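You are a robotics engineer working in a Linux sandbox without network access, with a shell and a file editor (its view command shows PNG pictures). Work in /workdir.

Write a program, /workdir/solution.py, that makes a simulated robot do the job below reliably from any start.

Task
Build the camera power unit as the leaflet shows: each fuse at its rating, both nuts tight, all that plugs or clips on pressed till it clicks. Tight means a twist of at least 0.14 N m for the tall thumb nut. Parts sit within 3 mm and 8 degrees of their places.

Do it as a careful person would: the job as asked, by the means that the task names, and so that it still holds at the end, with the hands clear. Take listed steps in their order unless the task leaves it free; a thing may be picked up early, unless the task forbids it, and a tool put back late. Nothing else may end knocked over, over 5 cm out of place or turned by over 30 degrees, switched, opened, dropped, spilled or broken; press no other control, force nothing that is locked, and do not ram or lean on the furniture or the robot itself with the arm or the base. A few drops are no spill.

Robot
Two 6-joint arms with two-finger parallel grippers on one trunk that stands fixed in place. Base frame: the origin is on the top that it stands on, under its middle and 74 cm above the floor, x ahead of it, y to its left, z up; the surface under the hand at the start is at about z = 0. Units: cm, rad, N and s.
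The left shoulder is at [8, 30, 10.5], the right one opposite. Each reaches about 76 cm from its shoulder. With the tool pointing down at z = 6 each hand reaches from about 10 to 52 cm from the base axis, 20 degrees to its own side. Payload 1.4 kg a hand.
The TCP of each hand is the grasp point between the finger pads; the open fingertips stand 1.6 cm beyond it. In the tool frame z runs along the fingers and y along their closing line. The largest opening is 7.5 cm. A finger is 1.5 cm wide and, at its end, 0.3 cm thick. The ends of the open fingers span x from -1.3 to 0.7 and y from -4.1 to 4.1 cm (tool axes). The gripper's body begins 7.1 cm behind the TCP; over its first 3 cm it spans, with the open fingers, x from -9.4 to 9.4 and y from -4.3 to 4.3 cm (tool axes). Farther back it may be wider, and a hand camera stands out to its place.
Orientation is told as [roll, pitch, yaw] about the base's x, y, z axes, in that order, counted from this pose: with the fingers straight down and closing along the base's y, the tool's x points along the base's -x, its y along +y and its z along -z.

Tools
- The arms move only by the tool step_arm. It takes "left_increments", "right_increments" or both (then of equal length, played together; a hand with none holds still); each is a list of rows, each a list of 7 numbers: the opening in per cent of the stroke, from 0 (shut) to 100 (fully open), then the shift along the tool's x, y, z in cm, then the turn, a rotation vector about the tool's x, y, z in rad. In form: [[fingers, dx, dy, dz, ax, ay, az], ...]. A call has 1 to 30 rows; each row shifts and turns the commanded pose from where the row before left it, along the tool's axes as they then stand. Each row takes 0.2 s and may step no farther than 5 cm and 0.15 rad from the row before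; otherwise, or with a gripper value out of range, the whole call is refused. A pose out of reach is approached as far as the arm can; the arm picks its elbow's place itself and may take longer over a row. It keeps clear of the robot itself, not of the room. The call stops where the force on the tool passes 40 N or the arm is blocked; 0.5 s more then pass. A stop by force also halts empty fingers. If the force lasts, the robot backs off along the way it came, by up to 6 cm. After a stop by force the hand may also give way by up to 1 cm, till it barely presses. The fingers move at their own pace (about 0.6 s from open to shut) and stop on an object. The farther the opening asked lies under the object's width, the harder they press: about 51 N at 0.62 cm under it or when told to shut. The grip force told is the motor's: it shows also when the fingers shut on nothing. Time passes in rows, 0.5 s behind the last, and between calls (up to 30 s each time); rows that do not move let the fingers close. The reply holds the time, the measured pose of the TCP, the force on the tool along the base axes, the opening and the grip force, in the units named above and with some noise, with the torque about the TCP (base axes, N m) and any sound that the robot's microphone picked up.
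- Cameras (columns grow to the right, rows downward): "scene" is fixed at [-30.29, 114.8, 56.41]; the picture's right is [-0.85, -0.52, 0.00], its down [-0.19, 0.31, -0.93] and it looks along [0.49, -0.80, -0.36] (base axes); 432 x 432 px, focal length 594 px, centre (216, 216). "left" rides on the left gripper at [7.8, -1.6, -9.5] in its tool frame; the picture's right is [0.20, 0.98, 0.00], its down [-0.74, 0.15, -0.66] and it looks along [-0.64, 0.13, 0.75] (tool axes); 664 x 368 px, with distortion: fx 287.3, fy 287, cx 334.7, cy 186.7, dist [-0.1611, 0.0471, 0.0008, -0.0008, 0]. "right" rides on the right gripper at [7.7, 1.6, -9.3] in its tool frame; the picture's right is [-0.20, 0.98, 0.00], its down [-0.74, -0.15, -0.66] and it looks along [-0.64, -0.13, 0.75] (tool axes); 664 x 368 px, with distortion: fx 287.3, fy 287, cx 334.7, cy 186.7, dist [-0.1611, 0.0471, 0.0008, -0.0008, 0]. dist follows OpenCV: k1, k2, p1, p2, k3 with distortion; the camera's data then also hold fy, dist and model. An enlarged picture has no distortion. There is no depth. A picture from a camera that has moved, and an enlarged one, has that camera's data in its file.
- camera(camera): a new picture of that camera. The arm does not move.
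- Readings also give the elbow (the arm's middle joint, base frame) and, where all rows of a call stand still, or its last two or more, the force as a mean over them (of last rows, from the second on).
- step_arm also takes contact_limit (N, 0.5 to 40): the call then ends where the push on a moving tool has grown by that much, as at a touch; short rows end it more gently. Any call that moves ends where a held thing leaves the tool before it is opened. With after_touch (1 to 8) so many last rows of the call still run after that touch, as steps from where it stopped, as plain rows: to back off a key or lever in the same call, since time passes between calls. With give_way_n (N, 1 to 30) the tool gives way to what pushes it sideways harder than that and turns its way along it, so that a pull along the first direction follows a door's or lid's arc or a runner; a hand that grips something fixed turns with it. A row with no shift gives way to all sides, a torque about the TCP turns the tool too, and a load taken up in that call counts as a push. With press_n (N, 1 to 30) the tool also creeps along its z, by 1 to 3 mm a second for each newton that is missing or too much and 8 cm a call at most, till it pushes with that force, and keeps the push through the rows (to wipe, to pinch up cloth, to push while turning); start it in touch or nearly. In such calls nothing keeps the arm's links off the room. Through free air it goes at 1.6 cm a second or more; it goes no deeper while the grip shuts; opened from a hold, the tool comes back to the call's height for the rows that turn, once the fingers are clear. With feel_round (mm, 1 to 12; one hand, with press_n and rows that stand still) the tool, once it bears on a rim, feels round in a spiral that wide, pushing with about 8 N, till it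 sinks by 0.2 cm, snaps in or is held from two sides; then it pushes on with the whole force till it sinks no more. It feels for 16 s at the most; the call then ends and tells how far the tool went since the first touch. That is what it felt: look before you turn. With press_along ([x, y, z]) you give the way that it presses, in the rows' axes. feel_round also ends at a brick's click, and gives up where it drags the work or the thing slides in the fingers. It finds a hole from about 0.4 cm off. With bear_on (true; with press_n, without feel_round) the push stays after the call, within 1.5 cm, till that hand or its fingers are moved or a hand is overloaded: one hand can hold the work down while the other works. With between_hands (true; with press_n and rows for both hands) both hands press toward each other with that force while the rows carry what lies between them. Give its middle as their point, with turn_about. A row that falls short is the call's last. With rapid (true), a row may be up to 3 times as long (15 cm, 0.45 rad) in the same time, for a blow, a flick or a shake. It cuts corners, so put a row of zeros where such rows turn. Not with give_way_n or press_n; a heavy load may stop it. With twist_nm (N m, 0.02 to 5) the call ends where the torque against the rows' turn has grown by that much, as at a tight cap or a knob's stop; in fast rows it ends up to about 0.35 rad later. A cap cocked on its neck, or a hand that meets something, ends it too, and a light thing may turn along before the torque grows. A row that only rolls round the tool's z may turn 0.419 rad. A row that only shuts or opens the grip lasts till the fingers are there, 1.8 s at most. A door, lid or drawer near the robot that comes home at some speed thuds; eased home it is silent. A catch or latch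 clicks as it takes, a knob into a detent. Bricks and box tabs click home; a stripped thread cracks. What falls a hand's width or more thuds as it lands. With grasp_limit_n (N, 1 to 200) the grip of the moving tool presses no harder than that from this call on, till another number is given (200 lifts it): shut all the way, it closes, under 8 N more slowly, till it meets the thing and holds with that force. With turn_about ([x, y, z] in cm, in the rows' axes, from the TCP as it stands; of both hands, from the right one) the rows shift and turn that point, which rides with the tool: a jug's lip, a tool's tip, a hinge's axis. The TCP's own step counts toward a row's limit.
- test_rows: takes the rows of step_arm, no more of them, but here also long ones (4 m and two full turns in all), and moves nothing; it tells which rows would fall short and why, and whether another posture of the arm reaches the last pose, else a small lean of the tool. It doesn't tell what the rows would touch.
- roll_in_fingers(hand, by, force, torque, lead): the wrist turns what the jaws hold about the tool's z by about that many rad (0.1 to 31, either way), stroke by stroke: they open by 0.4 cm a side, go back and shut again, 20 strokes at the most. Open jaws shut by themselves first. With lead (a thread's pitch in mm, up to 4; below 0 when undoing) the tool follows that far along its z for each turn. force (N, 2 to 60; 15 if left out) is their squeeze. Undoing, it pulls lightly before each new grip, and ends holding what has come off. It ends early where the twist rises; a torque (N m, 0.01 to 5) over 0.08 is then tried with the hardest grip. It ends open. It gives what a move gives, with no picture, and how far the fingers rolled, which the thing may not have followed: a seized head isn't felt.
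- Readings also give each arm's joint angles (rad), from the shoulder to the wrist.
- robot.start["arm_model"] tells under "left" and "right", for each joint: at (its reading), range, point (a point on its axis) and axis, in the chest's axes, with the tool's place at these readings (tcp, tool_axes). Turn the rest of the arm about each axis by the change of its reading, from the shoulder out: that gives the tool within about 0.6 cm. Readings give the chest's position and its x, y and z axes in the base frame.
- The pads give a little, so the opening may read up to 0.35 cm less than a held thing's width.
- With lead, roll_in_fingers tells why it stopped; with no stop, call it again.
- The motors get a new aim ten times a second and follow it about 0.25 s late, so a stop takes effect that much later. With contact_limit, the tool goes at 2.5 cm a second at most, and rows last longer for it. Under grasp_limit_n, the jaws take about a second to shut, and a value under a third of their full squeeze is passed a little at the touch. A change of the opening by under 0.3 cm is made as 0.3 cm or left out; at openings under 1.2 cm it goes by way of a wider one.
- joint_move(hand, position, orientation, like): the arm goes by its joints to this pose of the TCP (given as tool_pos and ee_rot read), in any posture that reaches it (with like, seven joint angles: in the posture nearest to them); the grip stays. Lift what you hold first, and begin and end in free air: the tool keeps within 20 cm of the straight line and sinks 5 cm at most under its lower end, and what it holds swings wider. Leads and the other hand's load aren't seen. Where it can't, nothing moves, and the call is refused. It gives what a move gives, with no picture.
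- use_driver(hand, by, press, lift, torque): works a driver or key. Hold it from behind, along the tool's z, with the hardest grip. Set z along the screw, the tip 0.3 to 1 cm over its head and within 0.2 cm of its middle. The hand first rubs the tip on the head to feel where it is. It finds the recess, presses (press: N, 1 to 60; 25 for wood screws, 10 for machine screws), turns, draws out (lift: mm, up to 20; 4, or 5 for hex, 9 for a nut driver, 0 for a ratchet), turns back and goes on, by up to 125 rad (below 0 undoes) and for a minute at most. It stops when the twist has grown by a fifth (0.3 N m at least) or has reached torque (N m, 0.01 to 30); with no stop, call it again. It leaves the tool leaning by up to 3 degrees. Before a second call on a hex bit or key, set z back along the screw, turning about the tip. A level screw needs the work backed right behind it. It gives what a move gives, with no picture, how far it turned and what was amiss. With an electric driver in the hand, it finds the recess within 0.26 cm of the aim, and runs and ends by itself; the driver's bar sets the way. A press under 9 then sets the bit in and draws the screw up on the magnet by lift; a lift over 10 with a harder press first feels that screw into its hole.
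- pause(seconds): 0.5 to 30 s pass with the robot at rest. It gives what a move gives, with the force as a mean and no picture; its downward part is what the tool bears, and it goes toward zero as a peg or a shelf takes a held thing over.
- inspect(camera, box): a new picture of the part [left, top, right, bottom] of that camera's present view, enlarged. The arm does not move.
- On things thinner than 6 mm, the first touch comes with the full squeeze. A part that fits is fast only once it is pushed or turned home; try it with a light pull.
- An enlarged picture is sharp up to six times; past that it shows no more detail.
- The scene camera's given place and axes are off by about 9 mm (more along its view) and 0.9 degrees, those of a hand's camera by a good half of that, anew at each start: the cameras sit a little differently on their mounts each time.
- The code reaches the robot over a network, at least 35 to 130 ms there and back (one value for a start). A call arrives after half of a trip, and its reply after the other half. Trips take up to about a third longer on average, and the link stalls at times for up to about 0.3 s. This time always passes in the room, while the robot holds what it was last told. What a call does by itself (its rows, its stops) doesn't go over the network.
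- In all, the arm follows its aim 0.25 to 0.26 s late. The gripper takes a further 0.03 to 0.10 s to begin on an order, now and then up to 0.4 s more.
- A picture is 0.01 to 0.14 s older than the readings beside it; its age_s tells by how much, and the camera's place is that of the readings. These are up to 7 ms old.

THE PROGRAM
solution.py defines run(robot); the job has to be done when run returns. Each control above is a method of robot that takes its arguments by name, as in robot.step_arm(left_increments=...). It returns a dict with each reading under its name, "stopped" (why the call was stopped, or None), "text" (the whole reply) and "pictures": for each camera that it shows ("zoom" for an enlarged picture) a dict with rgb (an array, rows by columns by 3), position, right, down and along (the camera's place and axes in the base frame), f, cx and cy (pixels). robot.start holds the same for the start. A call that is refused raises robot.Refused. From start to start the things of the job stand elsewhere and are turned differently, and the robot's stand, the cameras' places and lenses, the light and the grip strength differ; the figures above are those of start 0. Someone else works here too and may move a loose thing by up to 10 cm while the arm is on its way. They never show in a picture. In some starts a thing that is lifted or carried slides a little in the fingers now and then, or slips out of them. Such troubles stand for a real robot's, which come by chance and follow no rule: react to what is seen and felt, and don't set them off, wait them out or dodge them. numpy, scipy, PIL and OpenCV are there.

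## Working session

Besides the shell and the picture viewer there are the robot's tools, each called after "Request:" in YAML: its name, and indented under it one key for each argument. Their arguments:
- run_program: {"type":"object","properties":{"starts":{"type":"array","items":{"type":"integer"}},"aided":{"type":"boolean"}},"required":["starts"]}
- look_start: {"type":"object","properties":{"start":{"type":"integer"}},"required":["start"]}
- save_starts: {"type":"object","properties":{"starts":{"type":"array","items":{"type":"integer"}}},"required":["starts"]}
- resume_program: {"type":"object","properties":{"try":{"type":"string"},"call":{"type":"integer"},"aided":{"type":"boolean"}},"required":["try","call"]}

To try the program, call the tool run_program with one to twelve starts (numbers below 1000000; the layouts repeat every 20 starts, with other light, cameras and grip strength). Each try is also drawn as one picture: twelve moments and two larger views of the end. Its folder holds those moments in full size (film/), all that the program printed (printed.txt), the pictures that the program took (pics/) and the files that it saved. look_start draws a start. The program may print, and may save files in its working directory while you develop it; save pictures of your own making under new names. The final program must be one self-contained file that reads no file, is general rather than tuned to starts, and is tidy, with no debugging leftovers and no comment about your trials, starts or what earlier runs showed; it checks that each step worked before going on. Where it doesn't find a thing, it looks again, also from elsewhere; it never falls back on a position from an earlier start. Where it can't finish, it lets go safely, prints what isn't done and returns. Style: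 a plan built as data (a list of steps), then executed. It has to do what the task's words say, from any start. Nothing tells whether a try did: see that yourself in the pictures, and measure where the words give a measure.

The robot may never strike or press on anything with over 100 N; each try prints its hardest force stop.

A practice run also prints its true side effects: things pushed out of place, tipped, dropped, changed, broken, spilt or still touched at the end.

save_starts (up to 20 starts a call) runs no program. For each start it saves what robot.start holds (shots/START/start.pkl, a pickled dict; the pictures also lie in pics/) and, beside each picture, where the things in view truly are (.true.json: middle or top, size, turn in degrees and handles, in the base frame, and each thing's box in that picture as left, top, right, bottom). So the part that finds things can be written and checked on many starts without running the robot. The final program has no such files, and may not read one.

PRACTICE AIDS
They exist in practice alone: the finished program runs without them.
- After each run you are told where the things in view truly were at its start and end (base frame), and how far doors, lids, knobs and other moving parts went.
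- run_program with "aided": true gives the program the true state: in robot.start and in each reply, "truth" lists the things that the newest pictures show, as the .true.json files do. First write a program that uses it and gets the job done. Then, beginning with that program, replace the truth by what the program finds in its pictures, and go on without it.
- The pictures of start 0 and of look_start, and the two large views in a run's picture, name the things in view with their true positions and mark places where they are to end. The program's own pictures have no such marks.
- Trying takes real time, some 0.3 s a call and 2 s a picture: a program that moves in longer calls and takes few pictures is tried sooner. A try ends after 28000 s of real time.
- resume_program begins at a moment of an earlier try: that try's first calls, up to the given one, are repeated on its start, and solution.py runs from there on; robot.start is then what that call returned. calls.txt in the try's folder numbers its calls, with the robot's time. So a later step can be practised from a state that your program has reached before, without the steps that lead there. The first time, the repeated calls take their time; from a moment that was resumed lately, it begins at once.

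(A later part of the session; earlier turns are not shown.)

```bash
cd /workdir; cat src/d_vision.py src/d_vision2.py
```

```text
# ======================================================================== fitting models to pictures

SEARCH = 14


class View:
    """A picture without distortion, and the pose of its camera."""

    def __init__(self, picture, at, balance=(1, 1, 1)):
        rgb = picture["rgb"].astype(np.float32)
        self.f, self.centre = picture["f"], np.array([picture["cx"], picture["cy"]]) - 0.5
        self.size = np.array(rgb.shape[1::-1])
        self.valid = np.ones(rgb.shape[:2], np.uint8)
        if "dist" in picture:
            self.valid[:5] = 0
            lens = np.array([[self.f, 0, self.centre[0]], [0, picture["fy"], self.centre[1]], [0, 0, 1]])
            self.size, self.centre = self.size + (200, 110), self.centre + (100, 55)
            ideal = np.array([[self.f, 0, self.centre[0]], [0, self.f, self.centre[1]], [0, 0, 1]])
            maps = cv2.initUndistortRectifyMap(lens, np.array(picture["dist"], float), None, ideal,
                                               tuple(map(int, self.size)), cv2.CV_32FC1)
            rgb = cv2.remap(rgb, *maps, cv2.INTER_CUBIC, borderMode=cv2.BORDER_REPLICATE)
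            self.valid = cv2.remap(self.valid, *maps, cv2.INTER_NEAREST)
        self.rgb, self.at, self.own, self.oddities = np.maximum(rgb, 0) * np.float32(balance), at, [], None
        self.valid = cv2.erode(self.valid, np.ones((7, 7), np.uint8), borderValue=0)

    @property
    def eye(self):
        return self.at[:3, 3]

    def moved(self, by):
        self.at, self.own = by @ self.at, [(body, by @ at) for body, at in self.own]
        return self

    def project(self, points):
        p = apply(inv(self.at), points)
        return p[..., :2] / np.maximum(p[..., 2:], 1e-3) * self.f + self.centre

    def rays(self, pixels):
        p = (np.asarray(pixels, float) - self.centre) / self.f
        return unit(np.concatenate([p, np.ones_like(p[..., :1])], -1)) @ self.at[:3, :3].T

    def on_level(self, pixels, z):
        rays = self.rays(pixels)
        return self.eye + rays * ((z - self.eye[2]) / np.minimum(rays[..., 2:], -1e-3))

    def holds(self, pixels):
        u, v = np.clip(np.rint(pixels), 0, self.size - 1).astype(int).T
        return self.valid[v, u].T > 0

    def colours(self, pixels, blur=0.0):
        image = cv2.GaussianBlur(self.rgb, (0, 0), blur) if blur else self.rgb
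        p = np.float32(pixels)
        if p.ndim == 2:
            return self.colours(p[:, None], blur)[:, 0]
        return cv2.remap(image, p[..., 0], p[..., 1], cv2.INTER_LINEAR, borderMode=cv2.BORDER_REPLICATE)


def shaded(colour, normal):
    return colour * (0.54 + 0.46 * np.clip(normal[:, 2:], -0.4, 1))


def likeness(seen, expected):
    """How well a colour in the picture agrees with the model's, from 0 to 1."""
    a, b = seen.sum(-1, keepdims=True) + 45, expected.sum(-1, keepdims=True) + 45
    hue = (((seen + 15) / a - (expected + 15) / b) ** 2).sum(-1)
    return np.exp(-hue / (2 * 0.11 ** 2) - np.log(a / b)[..., 0] ** 2 / (2 * 0.6 ** 2))


class Edges:
    """Points on the edges of a body that a view should show, with the colours on their two sides."""

    def __init__(self, view, body, at, scene, count):
        eye = apply(inv(at), view.eye)
        facing = body.sides[..., :3] @ eye + body.sides[..., 3] > 0
        outline = facing[:, 0] != facing[:, 1]
        edge = np.flatnonzero(outline | (facing[:, 0] & (body.bend < 0.85)))
        a, b = body.ends[edge, 0], body.ends[edge, 1]
        length = np.linalg.norm(b - a, axis=1)
        pixel = norm(np.clip(eye, body.low, body.high) - eye) / view.f
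        self.finest = float(np.clip(0.016 / pixel, 1, 3))
        for _ in range(2):
            run = np.cumsum(length)
            marks = np.arange(1.5 * pixel, run[-1], max(3 * pixel, run[-1] / (30 * count)))
            k = np.searchsorted(run, marks)
            share = 1 - (run[k] - marks) / length[k]
            points = a[k] + (b - a)[k] * share[:, None]
            pixels = view.project(apply(at, points))
            keep = np.flatnonzero(view.holds(pixels))
            if len(keep) == 0:
                break
            length = length * np.isin(np.arange(len(length)), k[keep]) + 1e-9
        keep = keep[::max(1, round(len(keep) / (3 * count)))]
        k, share, points, pixels = k[keep], share[keep], points[keep], pixels[keep]
        along = view.project(apply(at, points + 0.01 * unit(b - a)[k])) - pixels
        across = unit(along) @ [[0, 1], [-1, 0]]
        rays = view.rays(np.vstack([pixels, pixels - 2 * across, pixels + 2 * across]))
        reach, normal, colour, which = (x.reshape(3, len(k), *x.shape[1:])
                                        for x in cast([(body, at), *scene], view.eye, rays))
        distance = np.linalg.norm(points - eye, axis=1)
        reach = np.minimum(reach, 1e3)
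        sides = np.stack([shaded(colour[1], normal[1]), shaded(colour[2], normal[2])], 1)
        differ = (np.abs(colour[1] - colour[2]).sum(1) > 20) | ((normal[1] * normal[2]).sum(1) < 0.85)
        covered = ((which[1:] > 0) & (reach[1:] < distance - 0.3)).any(0)
        keep = (reach[0] > distance - 0.03) & differ & ~covered & (which[1:] == 0).any(0)
        self.view, self.edge, self.share = view, edge[k][keep], share[keep]
        corner = body.sides[self.edge, :, :3].sum(1)
        bulge = unit(np.cross((b - a)[k], points - eye)[keep])
        bulge = np.where(outline[self.edge, None], bulge * np.sign((bulge * corner).sum(1, keepdims=True)), unit(corner))
        self.points = points[keep] + body.rounding[self.edge, None] * (bulge - corner / (1 + body.bend[self.edge, None]))
        self.pixels, self.across = view.project(apply(at, self.points)), across[keep]
        self.sides, self.known = sides[keep], (which[1:] >= 0).T[keep]
        local = inv(view.at) @ at
        p = apply(local, self.points)
        self.gradient = np.c_[self.across, -(self.across * p[:, :2]).sum(1) / p[:, 2]] * view.f / p[:, 2:] @ local[:3, :3]
        self.jacobian = np.c_[self.gradient, np.cross(self.points, self.gradient)]

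    def search(self, pace):
        """Rate the places across each edge point, pace pixels apart; gives the ratings and the exact places."""
        steps = np.arange(-SEARCH - 2, SEARCH + 3) * pace
        line = self.pixels[:, None] + steps[:, None] * self.across[:, None]
        along = (self.across @ [[0, 1], [-1, 0]])[:, None] * pace
        seen = self.view.colours(np.vstack([line - along, line, line + along]), 0.5 * pace)
        seen = seen.reshape(3, len(line), len(steps), 3).mean(0)
        slope = np.linalg.norm(seen[:, 2:] - seen[:, :-2], axis=2)
        before, after = seen[:, :-4], seen[:, 4:]
        low, mid, high = slope[:, :-2], slope[:, 1:-1], slope[:, 2:]
        contrast = mid / (30 + np.linalg.norm(before + after, axis=2) / 2)
        rating = (mid >= low) * (mid > high) * contrast ** 2 / (contrast ** 2 + 0.07 ** 2)
        for side, colour in enumerate((before, after)):
            rating *= np.where(self.known[:, side, None], 0.05 + 0.95 * likeness(colour, self.sides[:, side, None]), 0.8)
        change = self.sides[:, 1] - self.sides[:, 0]
        sure = self.known.all(1) & (np.linalg.norm(change, axis=1) > 0.2 * np.linalg.norm(self.sides, axis=2).max(1))
        agree = (unit(after - before) * unit(change)[:, None]).sum(2)
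        rating *= np.where(sure[:, None], np.clip(0.55 + 0.6 * agree, 0.05, 1), 0.8)
        rating *= self.view.holds(line[:, 2:-2])
        exact = np.clip((high - low) / np.maximum(2 * (2 * mid - low - high), 1e-6), -0.5, 0.5)
        return rating, (steps[2:-2] + exact * pace)


class Fit:
    """A pose found in pictures: how well it is supported (0 to 1), by how many points, and its covariance."""

    def __init__(self, at, support=0.0, count=0, spread=None):
        self.at, self.support, self.count, self.spread = at, support, count, spread


def best_step(jacobian, rating, pace, spread, offset):
    """Search the steps that the spread allows for the one that lays most edge points on edges."""
    thin = slice(None, None, max(1, len(rating) // 200))
    jacobian, rating = jacobian[thin] / pace[thin, None], rating[thin].astype(np.float32)
    mean, cov, information = -offset, spread, np.linalg.inv(spread)
    rows = np.arange(len(rating))[:, None]
    for width in (1.6, 1.3, 1.0, 0.8):
        kernel = np.exp(-np.arange(-4, 5) ** 2 / (2 * width ** 2))
        padded = np.pad(rating, ((0, 0), (5, 5)))
        soft = np.max([np.roll(padded, k - 4, 1) * w for k, w in enumerate(kernel)], 0)
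        steps = mean + RANDOM.standard_normal((900, 6)) @ np.linalg.cholesky(cov).T
        steps[0] = mean
        place = np.clip(np.rint(jacobian @ steps.T) + SEARCH + 5, 0, soft.shape[1] - 1).astype(int)
        merit = soft[rows, place].mean(0) - 0.003 * (((steps + offset) @ information) * (steps + offset)).sum(1)
        best = steps[np.argsort(-merit)[:40]]
        mean, cov = best[:4].mean(0), np.cov(best.T) * 0.7 + cov * 0.02
    return mean


def fit(views, body, at, spread, scene=(), count=300):
    """Refine the pose of a body until its edges lie on those in the views; spread is the covariance of at."""
    first, information, cov, result = at, np.linalg.inv(spread), spread, Fit(at)
    for attempt in range(5):
        groups = [g for g in (Edges(v, body, at, [*scene, *v.own], count) for v in views) if len(g.points) > 5]
        if not groups:
            return Fit(first)
        paces = [np.clip(2.5 * np.sqrt(((g.jacobian @ cov) * g.jacobian).sum(1).mean()) / SEARCH, g.finest, 8) for g in groups]
        rating, place = (np.vstack(x) for x in zip(*(g.search(p) for g, p in zip(groups, paces))))
        jacobian = np.vstack([g.jacobian for g in groups])
        pace = np.concatenate([np.full(len(g.points), p) for g, p in zip(groups, paces)])
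        offset = step_between(first, at)
        step = best_step(jacobian, rating, pace, spread, offset) if attempt == 0 else np.zeros(6)
        for width in (2.0, 1.5, 1.2, 0.9, 0.7, 0.6):
            miss = place - (jacobian @ step)[:, None]
            near = rating * np.exp(-miss ** 2 / (2 * (width * pace[:, None]) ** 2))
            total = near.sum(1)
            weight = total / (total + 0.15) / pace ** 2 * min(1, 100 / len(pace))
            normal = (jacobian.T * weight) @ jacobian + information
            pull = jacobian.T @ (weight * (near * miss).sum(1) / (total + 1e-9))
            step = step + np.linalg.solve(normal, pull - information @ (offset + step))
        at, cov = nudged(at, step), np.linalg.inv(normal) * 9
        support = (rating * np.exp(-miss ** 2 / (2 * pace[:, None] ** 2))).max(1).mean()
        result = Fit(at, support, len(pace), cov / 9)
        if paces == [g.finest for g in groups] and np.abs(jacobian @ step / pace).mean() < 0.7:
            break
    return result


def spread_of(at, along, about, centre=(0, 0, 0), axes=np.eye(3)):
    """Covariance of a pose that is unsure by so much along the given axes and about a point of the body."""
    turn = at[:3, :3].T @ axes
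    m = np.zeros((6, 6))
    m[:3, :3], m[3:, 3:] = turn * along, turn * about
    m[:3, 3:] = np.cross(centre, m[3:, 3:].T).T
    return m @ m.T
# ======================================================================== recognising a part in pictures

SIGHTLINES = spiral(200)


def paint_likeness(seen, paint):
    """How well a colour in the picture agrees with a paint in light or shade, from 0 to 1."""
    a, b = seen.sum(-1, keepdims=True) + 30, paint.sum(-1, keepdims=True) + 30
    hue = (((seen + 10) / a - (paint + 10) / b) ** 2).sum(-1)
    light = np.log(a / b)[..., 0]
    return np.exp(-hue / (2 * 0.09 ** 2) - np.maximum(np.maximum(light - 0.05, -light - 0.7), 0) ** 2 / (2 * 0.25 ** 2))


class Looks:
    """For each sightline: points spread over the faces of a body that show, and points on its edges that show."""

    FACES, EDGES = 60, 60

    def __init__(self, body):
        self.paints = np.unique([p.colour for p in body.pieces], axis=0)
        order = np.arange(6 * self.FACES * 4)
        disc = np.sqrt((order + 0.5) / len(order))[:, None] * np.c_[np.cos(GOLDEN * order), np.sin(GOLDEN * order)]
        faces, paint, area, edges, along = [], [], [], [], []
        for line in SIGHTLINES:
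            away = 14 + 2 * body.radius
            view = View({"rgb": np.zeros((600, 600, 1)), "f": 280 * away / body.radius / 1.1, "cx": 300, "cy": 300},
                        pose(turn_onto(Z, -line), body.middle + away * line), 1)
            rays = view.rays(300 + 280 * disc)
            reach, _, colour = body.cast(view.eye, rays)
            hit = np.flatnonzero(np.isfinite(reach))
            area.append(len(hit) / len(order) * math.pi * (1.1 * body.radius) ** 2)
            hit = hit[np.linspace(0, len(hit) - 1, self.FACES).astype(int)]
            faces.append(view.eye + rays[hit] * reach[hit, None])
            paint.append(np.abs(colour[hit, None] - self.paints).sum(2).argmin(1))
            shown = Edges(view, body, EYE, [], self.EDGES)
            some = np.linspace(0, len(shown.points) - 1, self.EDGES).astype(int)
            edges.append(shown.points[some])
            along.append(unit(np.diff(body.ends[shown.edge[some]], axis=1)[:, 0]))
        self.paint, self.area, self.along = np.array(paint), np.array(area), np.array(along, np.float32)
        self.points = np.float32(np.concatenate([faces, edges], 1) - body.middle)
        self.area /= self.area.mean()


looks = functools.lru_cache(None)(Looks)


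class Clues:
    """A small picture centred on a place, as maps of what speaks for each paint and for edges of each direction."""

    SIZE, BINS = 160, 12

    def __init__(self, view, body, place, reach, scene):
        self.looks, self.eye = looks(body), view.eye
        self.turn = view.at[:3, :3] @ turn_onto(Z, unit(apply(inv(view.at), place)))
        self.scale = self.SIZE / 2 / (1.1 * body.radius + reach)
        self.f = self.scale * norm(place - view.eye)
        grid = np.stack(np.meshgrid(*[np.arange(self.SIZE) - self.SIZE / 2] * 2), -1) / self.f
        rays = unit(np.dstack([grid, np.ones(grid.shape[:2])])) @ self.turn.T
        pixels = view.project(view.eye + rays)
        seen = view.colours(pixels, max(0.45 * view.f / self.f, 0.4))
        distance, _, behind, which = (x.reshape(*seen.shape[:2], *x.shape[1:])
                                      for x in cast([*scene, *view.own], view.eye, rays.reshape(-1, 3)))
        hidden = (distance < norm(place - view.eye) - body.radius - reach) | ~view.holds(pixels.reshape(-1, 2)).reshape(which.shape)
        usual = paint_likeness(seen, behind) * (which >= 0)
        usual = cv2.dilate(usual, np.ones((3, 3)))
        self.paints = np.float32([np.where(hidden, 0, 1.3 * paint_likeness(seen, p) * (1 - 0.77 * usual) - 0.3)
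                                  for p in self.looks.paints])
        level = cv2.GaussianBlur(np.linalg.norm(seen, axis=2), (0, 0), 1) + 30
        dx, dy = (cv2.Sobel(seen, -1, *d) / (4 * level[..., None]) for d in ((1, 0), (0, 1)))
        a, b = (dx * dx - dy * dy).sum(2), 2 * (dx * dy).sum(2)
        strength, heading = np.hypot(a, b), np.arctan2(b, a)
        strength = strength / (strength + 0.09 ** 2) * (cv2.dilate(np.uint8(hidden), np.ones((5, 5))) == 0)
        self.edges = np.float32([strength * np.exp(4 * (np.cos(heading - 2 * math.pi * k / self.BINS) - 1))
                                 for k in range(self.BINS)])

    def soften(self, slack):
        """Make the maps forgive a pose that is off by about slack cm."""
        width = max(slack * self.scale, 0.7)
        disc = cv2.getStructuringElement(cv2.MORPH_ELLIPSE, (2 * int(width) + 1,) * 2)
        edges = [cv2.GaussianBlur(cv2.dilate(e, disc), (0, 0), 0.6 * width) for e in self.edges]
        usual = cv2.GaussianBlur(np.mean(edges, 0), (0, 0), 2 * width)
        self.maps = np.float32([*(e - 0.7 * usual for e in edges),
                                *(cv2.GaussianBlur(p, (0, 0), 0.5 * width) for p in self.paints)]).ravel()

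    def pixels(self, local):
        return local[..., :2] / local[..., 2:] * np.float32(self.f)

    def rate(self, turns, middles):
        """The merit of each turn of the body with each of the places given for its middle."""
        middles = np.float32((middles - self.eye) @ self.turn)
        turns, anchor = np.float32(self.turn.T @ turns), middles.mean(1, keepdims=True)
        line = ((-anchor @ turns)[:, 0] @ np.float32(SIGHTLINES.T)).argmax(1)
        back, faces = turns.transpose(0, 2, 1), self.looks.FACES
        local = self.looks.points[line] @ back + anchor
        along = self.looks.along[line] @ back
        along = along[..., :2] - local[:, faces:, :2] * (along[..., 2:] / local[:, faces:, 2:])
        bins = np.rint(np.arctan2(along[..., 0], -along[..., 1]) * (self.BINS / math.pi)).astype(int) % self.BINS
        spots = self.pixels(local) + self.SIZE / 2
        shifts = np.rint(self.pixels(middles) - self.pixels(anchor)).astype(np.int32) @ np.int32([1, self.SIZE])
        index = np.clip(np.rint(spots), 0, self.SIZE - 1).astype(np.int32) @ np.int32([1, self.SIZE])
        index += np.c_[self.BINS + self.looks.paint[line], bins] * self.SIZE ** 2
        found = self.maps.take(index[:, None] + shifts[..., None], mode="clip")
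        size = self.looks.area[line, None]
        return found[..., :faces].mean(2) * size + 1.6 * found[..., faces:].mean(2) * size ** 0.3


def improve(clues, body, at, along, about, rounds=3):
    """Try poses about at, closer and closer; gives the best merit and its pose."""
    turn, middle, cov = at[:3, :3], apply(at, body.middle), np.diag(np.r_[[along] * 3, [about] * 3] ** 2)
    for _ in range(rounds):
        steps = RANDOM.standard_normal((250, 6)) @ np.linalg.cholesky(cov).T
        steps[0] = 0
        turns = Rotation.from_rotvec(steps[:, 3:]).as_matrix() @ turn
        merit = np.mean([c.rate(turns, middle + steps[:, None, :3])[:, 0] for c in clues], 0)
        best = steps[np.argsort(-merit)[:16]]
        step, cov = best[:4].mean(0), 0.8 * np.cov(best.T) + 0.1 * cov
        turn, middle = rot(step[3:]) @ turn, middle + step[:3]
    return merit.max(), pose(turn, middle) @ shift(-body.middle)


def guesses(clues, body, turns, place, reach, relief, seeds=(), alike=EYE[None]):
    """The likeliest different poses of a body that lies within reach of a place, each with its merit."""
    slack = 0.05 + 0.06 * body.radius
    line = np.arange(-int(reach / slack / 2), int(reach / slack / 2) + 1) * 2 * slack
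    offsets = np.array([(x, y, 0) for x in line for y in line if math.hypot(x, y) <= reach + slack]) + place * (1, 1, 0)
    for c in clues:
        c.soften(slack)
    skin, found = body.outline(body.radius / 2.5) - body.middle, []
    for some in np.array_split(turns, len(turns) * len(offsets) // 20000 + 1):
        points = skin @ some.transpose(0, 2, 1)
        points = np.take_along_axis(points, np.argsort(points[..., 2:], 1)[:, :24], 1)
        middles = np.tile(offsets, (len(some), 1, 1))
        middles[..., 2] = (relief.height(points[:, None] + offsets[:, None]) - points[:, None, :, 2]).max(2)
        merit = np.mean([c.rate(some, middles) for c in clues], 0)
        found += [(m.max(), pose(turn, at[m.argmax()])) for m, turn, at in zip(merit, some, middles)]
    found = [(merit, at @ shift(-body.middle)) for merit, at in distinct(found, alike, 20)] + [(0, at) for at in seeds]
    for keep, share in ((8, 1.0), (8, 0.4)):
        for c in clues:
            c.soften(slack * share * 0.7)
        found = distinct([improve(clues, body, at, 1.3 * slack * share, 0.12 * share) for _, at in found], alike, keep)
    return found


def distinct(found, alike, count):
    """The best of these (merit, pose) whose poses are clearly turned against each other."""
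    chosen, turns = [], np.zeros((0, 9))
    for merit, at in sorted(found, key=lambda f: -f[0]):
        if len(chosen) < count and (turns @ at[:3, :3].ravel() < 2.75).all():
            chosen.append((merit, at))
            turns = np.vstack([turns, (at @ alike)[:, :3, :3].reshape(-1, 9)])
    return chosen
```

```bash
cd /workdir; cat src/e_arm.py src/f_move.py
```

```text
# ======================================================================== the arms

SHOULDER, UPPER_ARM, FOREARM, FOREARM_BEND, WRIST, HAND, HAND_OFFSET = 2.0, 26.4, 25.224, 0.2402, 7.4, 16.62, 4.4
STROKE = 7.5


class Trouble(Exception):
    """A step did not go as it should."""


def forward(q):
    """Tool poses for joint angles, from the middle of the shoulder; also a point and the axis of each joint."""
    swing, lift, bend, nod, wag, roll = np.moveaxis(q, -1, 0)[..., None]
    out, side = np.cos(swing) * X + np.sin(swing) * Y, np.cos(swing) * Y - np.sin(swing) * X

    def link(pitch):
        return out * np.sin(pitch) + Z * np.cos(pitch)

    elbow = SHOULDER * out + UPPER_ARM * link(lift)
    wrist = elbow + FOREARM * link(lift + bend - FOREARM_BEND)
    ahead, back = link(lift + bend + nod), link(lift + bend + nod + math.pi / 2)
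    hub = wrist + WRIST * ahead
    z, across = ahead * np.cos(wag) + side * np.sin(wag), side * np.cos(wag) - ahead * np.sin(wag)
    x, y = back * np.cos(roll) + across * np.sin(roll), across * np.cos(roll) - back * np.sin(roll)
    tools = poses(np.stack([x, y, z], -1), hub + HAND * z + HAND_OFFSET * x)
    points = np.stack([0 * out, SHOULDER * out, elbow, wrist, hub, hub], -2)
    return tools, points, np.stack([0 * out + Z, side, side, side, -back, z], -2)


def backward(tools):
    """Joint angles for tool poses; an arm too short for one gets a bend below its range."""
    x, z = tools[..., :3, 0], tools[..., :3, 2]
    hub = tools[..., :3, 3] - HAND * z - HAND_OFFSET * x
    swing = np.arctan2(hub[..., 1:2], hub[..., :1])
    out, side = np.cos(swing) * X + np.sin(swing) * Y, np.cos(swing) * Y - np.sin(swing) * X

    def dot(a, b):
        return (a * b).sum(-1, keepdims=True)

    wag, pitch = np.arcsin(np.clip(dot(z, side), -1, 1)), np.arctan2(dot(z, out), z[..., 2:]) % (2 * math.pi)
    ahead, back = out * np.sin(pitch) + Z * np.cos(pitch), out * np.cos(pitch) - Z * np.sin(pitch)
    u, v = dot(hub - WRIST * ahead, out) - SHOULDER, (hub - WRIST * ahead)[..., 2:]
    cosine = (u * u + v * v - UPPER_ARM ** 2 - FOREARM ** 2) / (2 * UPPER_ARM * FOREARM)
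    knee = np.arccos(np.clip(cosine, -1, 1))
    lift = np.arctan2(u, v) - np.arctan2(FOREARM * np.sin(knee), UPPER_ARM + FOREARM * np.cos(knee))
    bend = np.where(np.abs(cosine) < 0.97, knee + FOREARM_BEND, -1)
    roll = np.arctan2(dot(x, side * np.cos(wag) - ahead * np.sin(wag)), dot(x, back))
    return np.concatenate([swing, lift, bend, pitch - lift - bend, wag, roll], -1)


def camera_pose(picture):
    u, _, v = np.linalg.svd(np.c_[picture["right"], picture["down"], picture["along"]])
    return pose(u @ v, picture["position"])


class Linkage:
    """Where an arm's camera and fingers truly are for its readings, learnt from sightings of the bench."""

    # foot (6), zeros of the joints (6), their sag (6), camera mount (6)
    DOUBT = np.r_[5, 5, 0.4, 0.012, 0.012, 0.1, 0.001, [0.05] * 5, 0.001, [0.02] * 5, [0.6] * 3, [0.015] * 3]
    PLAY = np.diag(np.r_[[0.09] * 3, [0.003] * 3] ** 2)

    def __init__(self, foot, mount):
        self.foot, self.given_mount = foot, mount
        self.errors, self.spread = np.zeros(24), np.diag(self.DOUBT ** 2)
        self.sightings, self.seen_mount = [], None

    def wrist_to_camera(self, errors):
        return nudged(self.given_mount, errors[18:])

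    @property
    def mount(self):
        """The camera's pose with respect to the fingers."""
        return self.wrist_to_camera(self.errors) if self.seen_mount is None else self.seen_mount

    @staticmethod
    def misreading(q, errors):
        tools, points, axes = forward(q)
        lever = np.cross(axes, tools[..., None, :3, 3] - points)[..., 2] / -30
        return errors[6:12] + errors[12:18] * lever

    def shape(self, q, errors=None):
        """The true poses of the camera and the places of the joints."""
        errors = self.errors if errors is None else errors
        tools, points, _ = forward(q + self.misreading(q, errors))
        foot = nudged(self.foot, errors[:6])
        return foot @ tools @ self.wrist_to_camera(errors), apply(foot, points)

    def tools(self, q):
        return self.shape(q)[0] @ inv(self.mount)

    def joints(self, tools):
        true = backward(inv(nudged(self.foot, self.errors[:6])) @ tools @ (self.mount @ inv(self.wrist_to_camera(self.errors))))
        return true - self.misreading(true - self.errors[6:12], self.errors)

    def camera_spread(self, q):
        """How unsure the camera's pose is, as a step along the bench's axes."""
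        undo = inv(self.shape(q)[0])
        slope = np.array([small_steps(self.shape(q, e)[0] @ undo) for e in self.errors + 1e-4 * np.eye(24)]).T / 1e-4
        to_bench = adjoint(inv(undo))
        return slope @ self.spread @ slope.T + to_bench @ self.PLAY @ to_bench.T

    def misfits(self, errors):
        q, undo, weight = map(np.array, zip(*self.sightings))
        return (weight @ small_steps(self.shape(q, errors)[0] @ undo)[..., None])[..., 0]

    def learn(self, q, camera, spread):
        weight = np.linalg.cholesky(np.linalg.inv(spread + adjoint(camera) @ self.PLAY @ adjoint(camera).T)).T
        self.sightings.append((q, inv(camera), weight))
        for attempt in range(4):
            misfit = self.misfits(self.errors)
            slope = np.array([self.misfits(e) - misfit for e in self.errors + 1e-5 * np.eye(24)]) / 1e-5
            trust = 1 / np.sqrt(1 + (misfit ** 2).sum(1, keepdims=True) / 30) if attempt > 1 else 1
            slope, misfit = (slope * trust).reshape(24, -1), (misfit * trust).ravel()
            self.spread = np.linalg.inv(slope @ slope.T + np.diag(self.DOUBT ** -2.0))
            self.errors = self.errors - self.spread @ (slope @ misfit + self.errors / self.DOUBT ** 2)
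UPPER_LINK, FORE_LINK, WRIST_LINK = (Body([prism(WHITE, rect(w, w), -3.5, length + 3.5)])
                                     for w, length in ((8, UPPER_ARM), (8, FOREARM), (8, WRIST)))


class Arm:
    """One arm with its hand and camera. Poses are true ones, in the frame of the bench."""

    def __init__(self, robot, scene, side):
        self.robot, self.scene, self.side, self.other = robot, scene, side, None
        start = robot.start
        model = start["arm_model"][side]
        self.foot = shift(np.array(start["chest position"]) + np.array(model["point"][0]) * (1, 1, 0))
        ranges = np.array(model["range"])[[0, 1, 3, 4, 5, 6]] - np.array([0, 0, 0, 0, math.pi / 2, 0])[:, None]
        ranges[0] = -2.3, 2.3
        self.low, self.high = ranges.T
        self.take(start)
        self.aim, self.opening, self.load, self.drift, self.gain = forward(self.q)[0], 100.0, None, EYE, 1.0
        self.lens = {key: start["pictures"][side][key] for key in ("f", "fy", "cx", "cy", "dist")}
        mount = inv(self.foot @ self.aim) @ camera_pose(start["pictures"][side])
        self.linkage = Linkage(shift(-31, -3, 0) @ self.foot, mount)
        slopes = np.stack(np.meshgrid(np.arange(-60, 60), np.arange(-30, 30), [40]), -1).reshape(-1, 3) / 40
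        past_hand = np.isinf(hand(STROKE, False).cast(mount[:3, 3], unit(slopes) @ mount[:3, :3].T)[0])
        past_hand &= (np.abs(slopes[:, 0]) < 1.28) & (np.abs(slopes[:, 1]) < 0.68)
        self.window = cv2.erode(np.uint8(past_hand).reshape(60, 120), np.ones((7, 7))) > 0
        pixels = start["pictures"][side]["rgb"].reshape(-1, 3) + 1.0
        self.white = np.median(unit(pixels[pixels.min(1) > np.percentile(pixels.min(1), 80)]), 0)

    # ---- state

    def take(self, reply):
        read = pose(tool_turn(*reply[self.side + "_ee_rot"]), reply[self.side + "_tool_pos"])
        self.q, self.gap = backward(inv(self.foot) @ read), reply[self.side + "_finger_gap"]
        self.reply = reply
        return reply

    @property
    def tool(self):
        return self.drift @ self.linkage.tools(self.q)

    @property
    def camera(self):
        return self.drift @ self.linkage.shape(self.q)[0]

    def hand_solid(self, with_camera=True):
        return hand(round(max(self.gap, 0), 1), with_camera), self.tool

    def solids(self):
        joints = self.linkage.shape(self.q)[1]
        links = [(link, pose(turn_onto(Z, unit(b - a)), a))
                 for link, a, b in zip((UPPER_LINK, FORE_LINK, WRIST_LINK), joints[1:], joints[2:])]
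        return [self.hand_solid(), *links, *self.carried()]

    def carried(self):
        return [(self.load.part.body, self.tool @ self.load.at)] if self.load else []

    # ---- where it can be

    def reaches(self, q, margin=0.06):
        return ((q > self.low + margin) & (q < self.high - margin)).all(-1)

    def link_points(self, joints):
        share = np.linspace(0.2, 1, 5)[:, None]
        return np.concatenate([joints[:, None, 2] * (1 - share) + joints[:, None, 3] * share, joints[:, None, 4]], 1)

    def free(self, q, room=2.0, ease=7):
        """For many joint angles: whether the arm and its load are clear of everything, by margins up to the level ease."""
        ok, relief = self.reaches(q, 0.02), self.scene.relief()
        cameras, joints = self.linkage.shape(q[ok])
        points, levels = hand_points(self.gap), np.maximum(HAND_LEVELS + 2, 6)
        if self.load:
            points = np.vstack([points, apply(self.load.at, self.load.part.kind.points)])
            levels = np.r_[levels, np.full(len(points) - len(levels), 6)]
        points, links = carried(cameras @ inv(self.linkage.mount), points), self.link_points(joints)
        clear = relief.clear(points, np.minimum(levels, np.broadcast_to(ease, len(q))[ok, None]))
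        clear &= relief.clear(links, -1) & (points[..., 2].min(1) > self.scene.unknown)
        ok[ok] = self.apart(clear, points, links, room)
        return ok

    def apart(self, clear, points, links, room):
        """Of the postures that are clear, those that also keep away from the other arm."""
        for body, at in self.other.solids():
            for some, margin in ((points[:, ::3], room), (links, room + 4)):
                if clear.any():
                    gap = body.clearance(apply(inv(at), some[clear].reshape(-1, 3)), margin)
                    clear[clear] = gap.reshape(clear.sum(), -1).min(1) >= margin
        return clear

    def stride(self, a, b):
        """Roughly how far the hand goes from one posture to another."""
        return np.linalg.norm((b - a) * (36, 34, 34, 26, 20, 13), axis=-1)

    def route(self, goal, room):
        """Postures that lead to the goal on straight, free lines; the margins shrink toward both ends."""
        def free(q):
            near = np.minimum(self.stride(q, start), self.stride(q, goal))
            return self.free(q, room, np.digitize(near, (0.5, 1.2, 2, 3, 4.5, 7, 10)))

        def open_way(a, b):
            return free(np.linspace(a, b, int(self.stride(a, b) / 1.2) + 3)[1:]).all()

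        start = np.clip(self.q, self.low + 0.03, self.high - 0.03)
        if open_way(start, goal):
            return [goal]
        for width, scatter in ((0.2, 0.0), (0.3, 0.06), (0.4, 0.15), (0.5, 0.3), (0.6, 0.5)):
            lift = RANDOM.uniform(0, 1.5 * width, (40, 1, 1)) * (0, -1, 0, 0, 0, 0)
            share = RANDOM.uniform(0, 0.5, (40, 2, 1)) ** 2 * np.array([[2], [-2]]) + [[0], [1]]
            vias = start + (goal - start) * share + lift + RANDOM.normal(0, scatter, (40, 1, 6))
            vias = np.clip(vias, self.low + 0.05, self.high - 0.05)
            vias = vias[free(vias.reshape(-1, 6)).reshape(-1, 2).all(1)]
            for a, b in sorted(vias, key=lambda v: self.stride(start, v[0]) + self.stride(*v) + self.stride(v[1], goal)):
                if open_way(start, a) and open_way(b, goal) and open_way(a, b):
                    return [a, b, goal]
        raise Trouble(f"no free way for the {self.side} arm")

    # ---- moving

    def command(self, aims, **options):
        """Lead the motors' aim through these poses. True if nothing stopped them."""
        for first in range(0, len(aims), 30):
            chain = [self.aim, *aims[first:first + 30]]
            rows = [[self.opening, *map(float, step_between(a, b))] for a, b in zip(chain, chain[1:])]
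            reply = self.take(self.robot.step_arm(**{self.side + "_increments": rows}, **options))
            if reply["stopped"] or "out of reach" in reply["text"]:
                self.aim = forward(self.q)[0]
                return False
            self.aim = chain[-1]
        return True

    def travel(self, goal, room=2.0, pace=1.0):
        """Go through free air to these joint angles."""
        postures, here = [], backward(self.aim)
        for via in self.route(goal, room):
            fine = forward(np.linspace(here, via, 12))[0]
            most = np.max([np.abs(small_steps(np.linalg.inv(fine[:-1]) @ fine[1:])).max(0)], 0) * 11
            count = int(max(norm(most[:3]) / 4.2, norm(most[3:]) / 0.135, np.abs(via - here).max() / 0.15) / pace) + 1
            shares = np.r_[np.arange(1, count), count - 0.3, count] / count
            postures += list(here + (via - here) * shares[:, None])
            here = via
        self.drift = EYE
        if not self.command(forward(np.array(postures))[0]):
            raise Trouble(f"the {self.side} arm was stopped on its way: {self.reply['stopped']}")
        self.aim = nudged(self.aim, 0.2 * step_between(self.aim, forward(self.q)[0]))

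    def slide(self, target, pace=1.5, **options):
        """Move the tool straight by what it lacks to the target, pace cm a row."""
        lack = forward(self.linkage.joints(inv(self.drift) @ target))[0]
        read = forward(self.q)[0]
        end = pose(lack[:3, :3] @ read[:3, :3].T @ self.aim[:3, :3], self.aim[:3, 3] + lack[:3, 3] - read[:3, 3])
        step = step_between(self.aim, end)
        return self.command(between(self.aim, end, int(max(norm(step[:3]) / pace, norm(step[3:]) / 0.1)) + 1), **options)

    def ease_to(self, target, within=0.05, tries=4, **options):
        """Slide until the readings show the tool at the target. True if it got near."""
        for _ in range(tries):
            lack = step_between(self.tool, target)
            if norm(lack[:3]) < within and norm(lack[3:]) < within / 3 or not self.slide(target, **options):
                break
        return norm(step_between(self.tool, target)[:3]) < within + 0.15

    def rise(self, by, **options):
        """Lift the tool off whatever it bears on."""
        target = shift(by * way_out(self.tool)) @ self.tool
        self.slide(target, **options)
        if norm(step_between(self.tool, target)[:3]) > 0.3:
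            self.aim = forward(self.q)[0]
            self.slide(target, **options)

    def press(self, force, seconds=1.0, **options):
        """Push straight down with so many newtons; gives the reply."""
        rows = [[self.opening, 0, 0, 0, 0, 0, 0]] * int(seconds / 0.2)
        down = [float(x) for x in -self.tool[2, :3]]
        reply = self.take(self.robot.step_arm(**{self.side + "_increments": rows}, press_n=force, press_along=down, **options))
        self.aim = forward(self.q)[0]
        note("press", force, options, reply["stopped"], reply[self.side + "_ft_force"], said(reply))
        return reply

    def open_to(self, gap, **options):
        self.opening = float(np.clip(gap / STROKE * 100, 0, 100))
        return self.command([self.aim], **options)

    # ---- looking

    def vantages(self, targets, near, far, count=3000):
        """Free postures that look down on some of the targets; their cameras and which targets each one sees."""
        rise, bearing = np.arcsin(RANDOM.uniform(0.55, 1, count)), RANDOM.uniform(0, 2 * math.pi, count)
        toward = -np.c_[np.cos(rise) * np.cos(bearing), np.cos(rise) * np.sin(bearing), np.sin(rise)]
        ray = unit(np.c_[RANDOM.uniform(-0.45, 0.45, count), RANDOM.uniform(-0.45, -0.15, count), np.ones(count)])

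        def frames(z, hint):
            x = unit(np.cross(hint, z))
            return np.stack([x, np.cross(z, x), z], -1)

        turns = frames(toward, RANDOM.normal(size=(count, 3))) @ frames(ray, Y).transpose(0, 2, 1)
        aimed = targets[RANDOM.integers(len(targets), size=count)]
        cameras = poses(turns, aimed - toward * RANDOM.uniform(near, far, (count, 1)))
        q = self.linkage.joints(cameras @ inv(self.linkage.mount))
        keep = self.reaches(q, 0.1)
        keep[keep] = self.free(q[keep], 3.0)
        return q[keep], cameras[keep], self.sees(cameras[keep], targets)

    def sees(self, cameras, targets):
        local = carried(np.linalg.inv(cameras), targets)
        cells = np.clip(local[..., :2] / np.maximum(local[..., 2:], 1e-3) * 40 + (60, 30), 0, (119, 59)).astype(int)
        seen = self.window[cells[..., 1], cells[..., 0]] & (local[..., 2] < 34)
        camera, target = np.nonzero(seen)
        seen[seen] = self.scene.relief().in_sight(cameras[camera, :3, 3], targets[target] + 0.3 * Z)
        return seen

    def look(self, target=None, radius=None):
        """The whole picture, or an enlarged one of a ball round the target."""
        if target is None:
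            picture = self.robot.camera(camera=self.side)["pictures"][self.side]
        else:
            lens = self.lens
            matrix = np.array([[lens["f"], 0, lens["cx"]], [0, lens["fy"], lens["cy"]], [0, 0, 1]])
            local = apply(inv(self.camera), target)
            ball = local + radius * np.vstack([np.eye(3), -np.eye(3)])
            pixels = cv2.projectPoints(ball, np.zeros(3), np.zeros(3), matrix, np.array(lens["dist"], float))[0][:, 0]
            half = np.array([332, 184]) * np.clip(np.ptp(pixels, axis=0).max() / 368, 1 / 6, 1)
            middle = np.clip(pixels.mean(0), half, (664, 368) - half)
            box = [int(x) for x in np.r_[middle - half, middle + half]]
            picture = self.robot.inspect(camera=self.side, box=box)["pictures"]["zoom"]
        self.q = backward(inv(self.foot) @ camera_pose(picture) @ inv(self.linkage.given_mount))
        view = View(picture, self.camera, self.gain * self.white.mean() / self.white)
        view.arm, view.q, view.own = self, self.q, [self.hand_solid(False), *self.other.solids()]
        self.expose(view)
        return view

    def expose(self, view):
        """Bring a view to the brightness of the models, and learn the camera's colour cast from what is grey."""
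        pixels = RANDOM.uniform(0, view.size - 1, (500, 2))
        pixels = pixels[view.holds(pixels)]
        _, normal, colour, which = cast([(BENCH, EYE), (TABLE, EYE), (SCENERY, EYE), *self.scene.solids(), *view.own, *self.carried()],
                                        view.eye, view.rays(pixels))
        seen, known = view.colours(pixels) + 1, (which >= 0) & (which < 2) & (normal[:, 2] > 0.9)
        grey = known & (np.ptp(colour, axis=1) < 6) & (colour[:, 0] > 150) & (seen.max(1) < 250)
        if grey.sum() > 40:
            tint = np.median(seen[grey] / seen[grey].mean(1, keepdims=True), 0) ** 0.5
            self.white, view.rgb = self.white * tint, view.rgb / np.float32(tint)
        if known.sum() > 20:
            gain = np.float32(np.percentile(colour[known].sum(1) / seen[known].sum(1), 40))
            self.gain, view.rgb = self.gain * math.sqrt(gain), view.rgb * gain

    def anchor(self, view):
        """Find the bench in a view, and so where its camera truly stands. True if it was found."""
        spread, around = self.linkage.camera_spread(view.q) * 4, [(TABLE, EYE), *self.scene.solids(), *self.carried()]
        tries = [fit([view], BENCH, EYE, spread * share, around, 500) for share in (1, 0.3)]
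        found = max(tries, key=lambda f: f.support)
        note("anchor", self.side, round(found.support, 2), found.count, step_between(view.at, inv(found.at) @ view.at))
        if found.support < 0.27 or found.count < 80:
            return False
        view.moved(inv(found.at))
        self.linkage.learn(view.q, view.at, found.spread)
        self.drift = view.at @ inv(self.linkage.shape(view.q)[0])
        return True

    def find_fingers(self):
        """See where the camera sits with respect to the fingers. True if they were found."""
        view = self.look(apply(self.tool, -0.5 * Z), 3.2)
        body, mount = Body(finger_pieces(self.gap, FINGER[:3])), self.linkage.mount
        view.at, view.own = mount, []
        spread = spread_of(EYE, 0.15, 0.015) + adjoint(mount) @ self.linkage.spread[18:, 18:] @ adjoint(mount).T
        found = max((fit([view], body, EYE, spread) for _ in range(4)), key=lambda f: f.support)
        note("fingers", self.side, round(found.support, 2), step_between(EYE, found.at))
        if found.support > 0.3:
            self.linkage.seen_mount = inv(found.at) @ mount
        return found.support > 0.3
```

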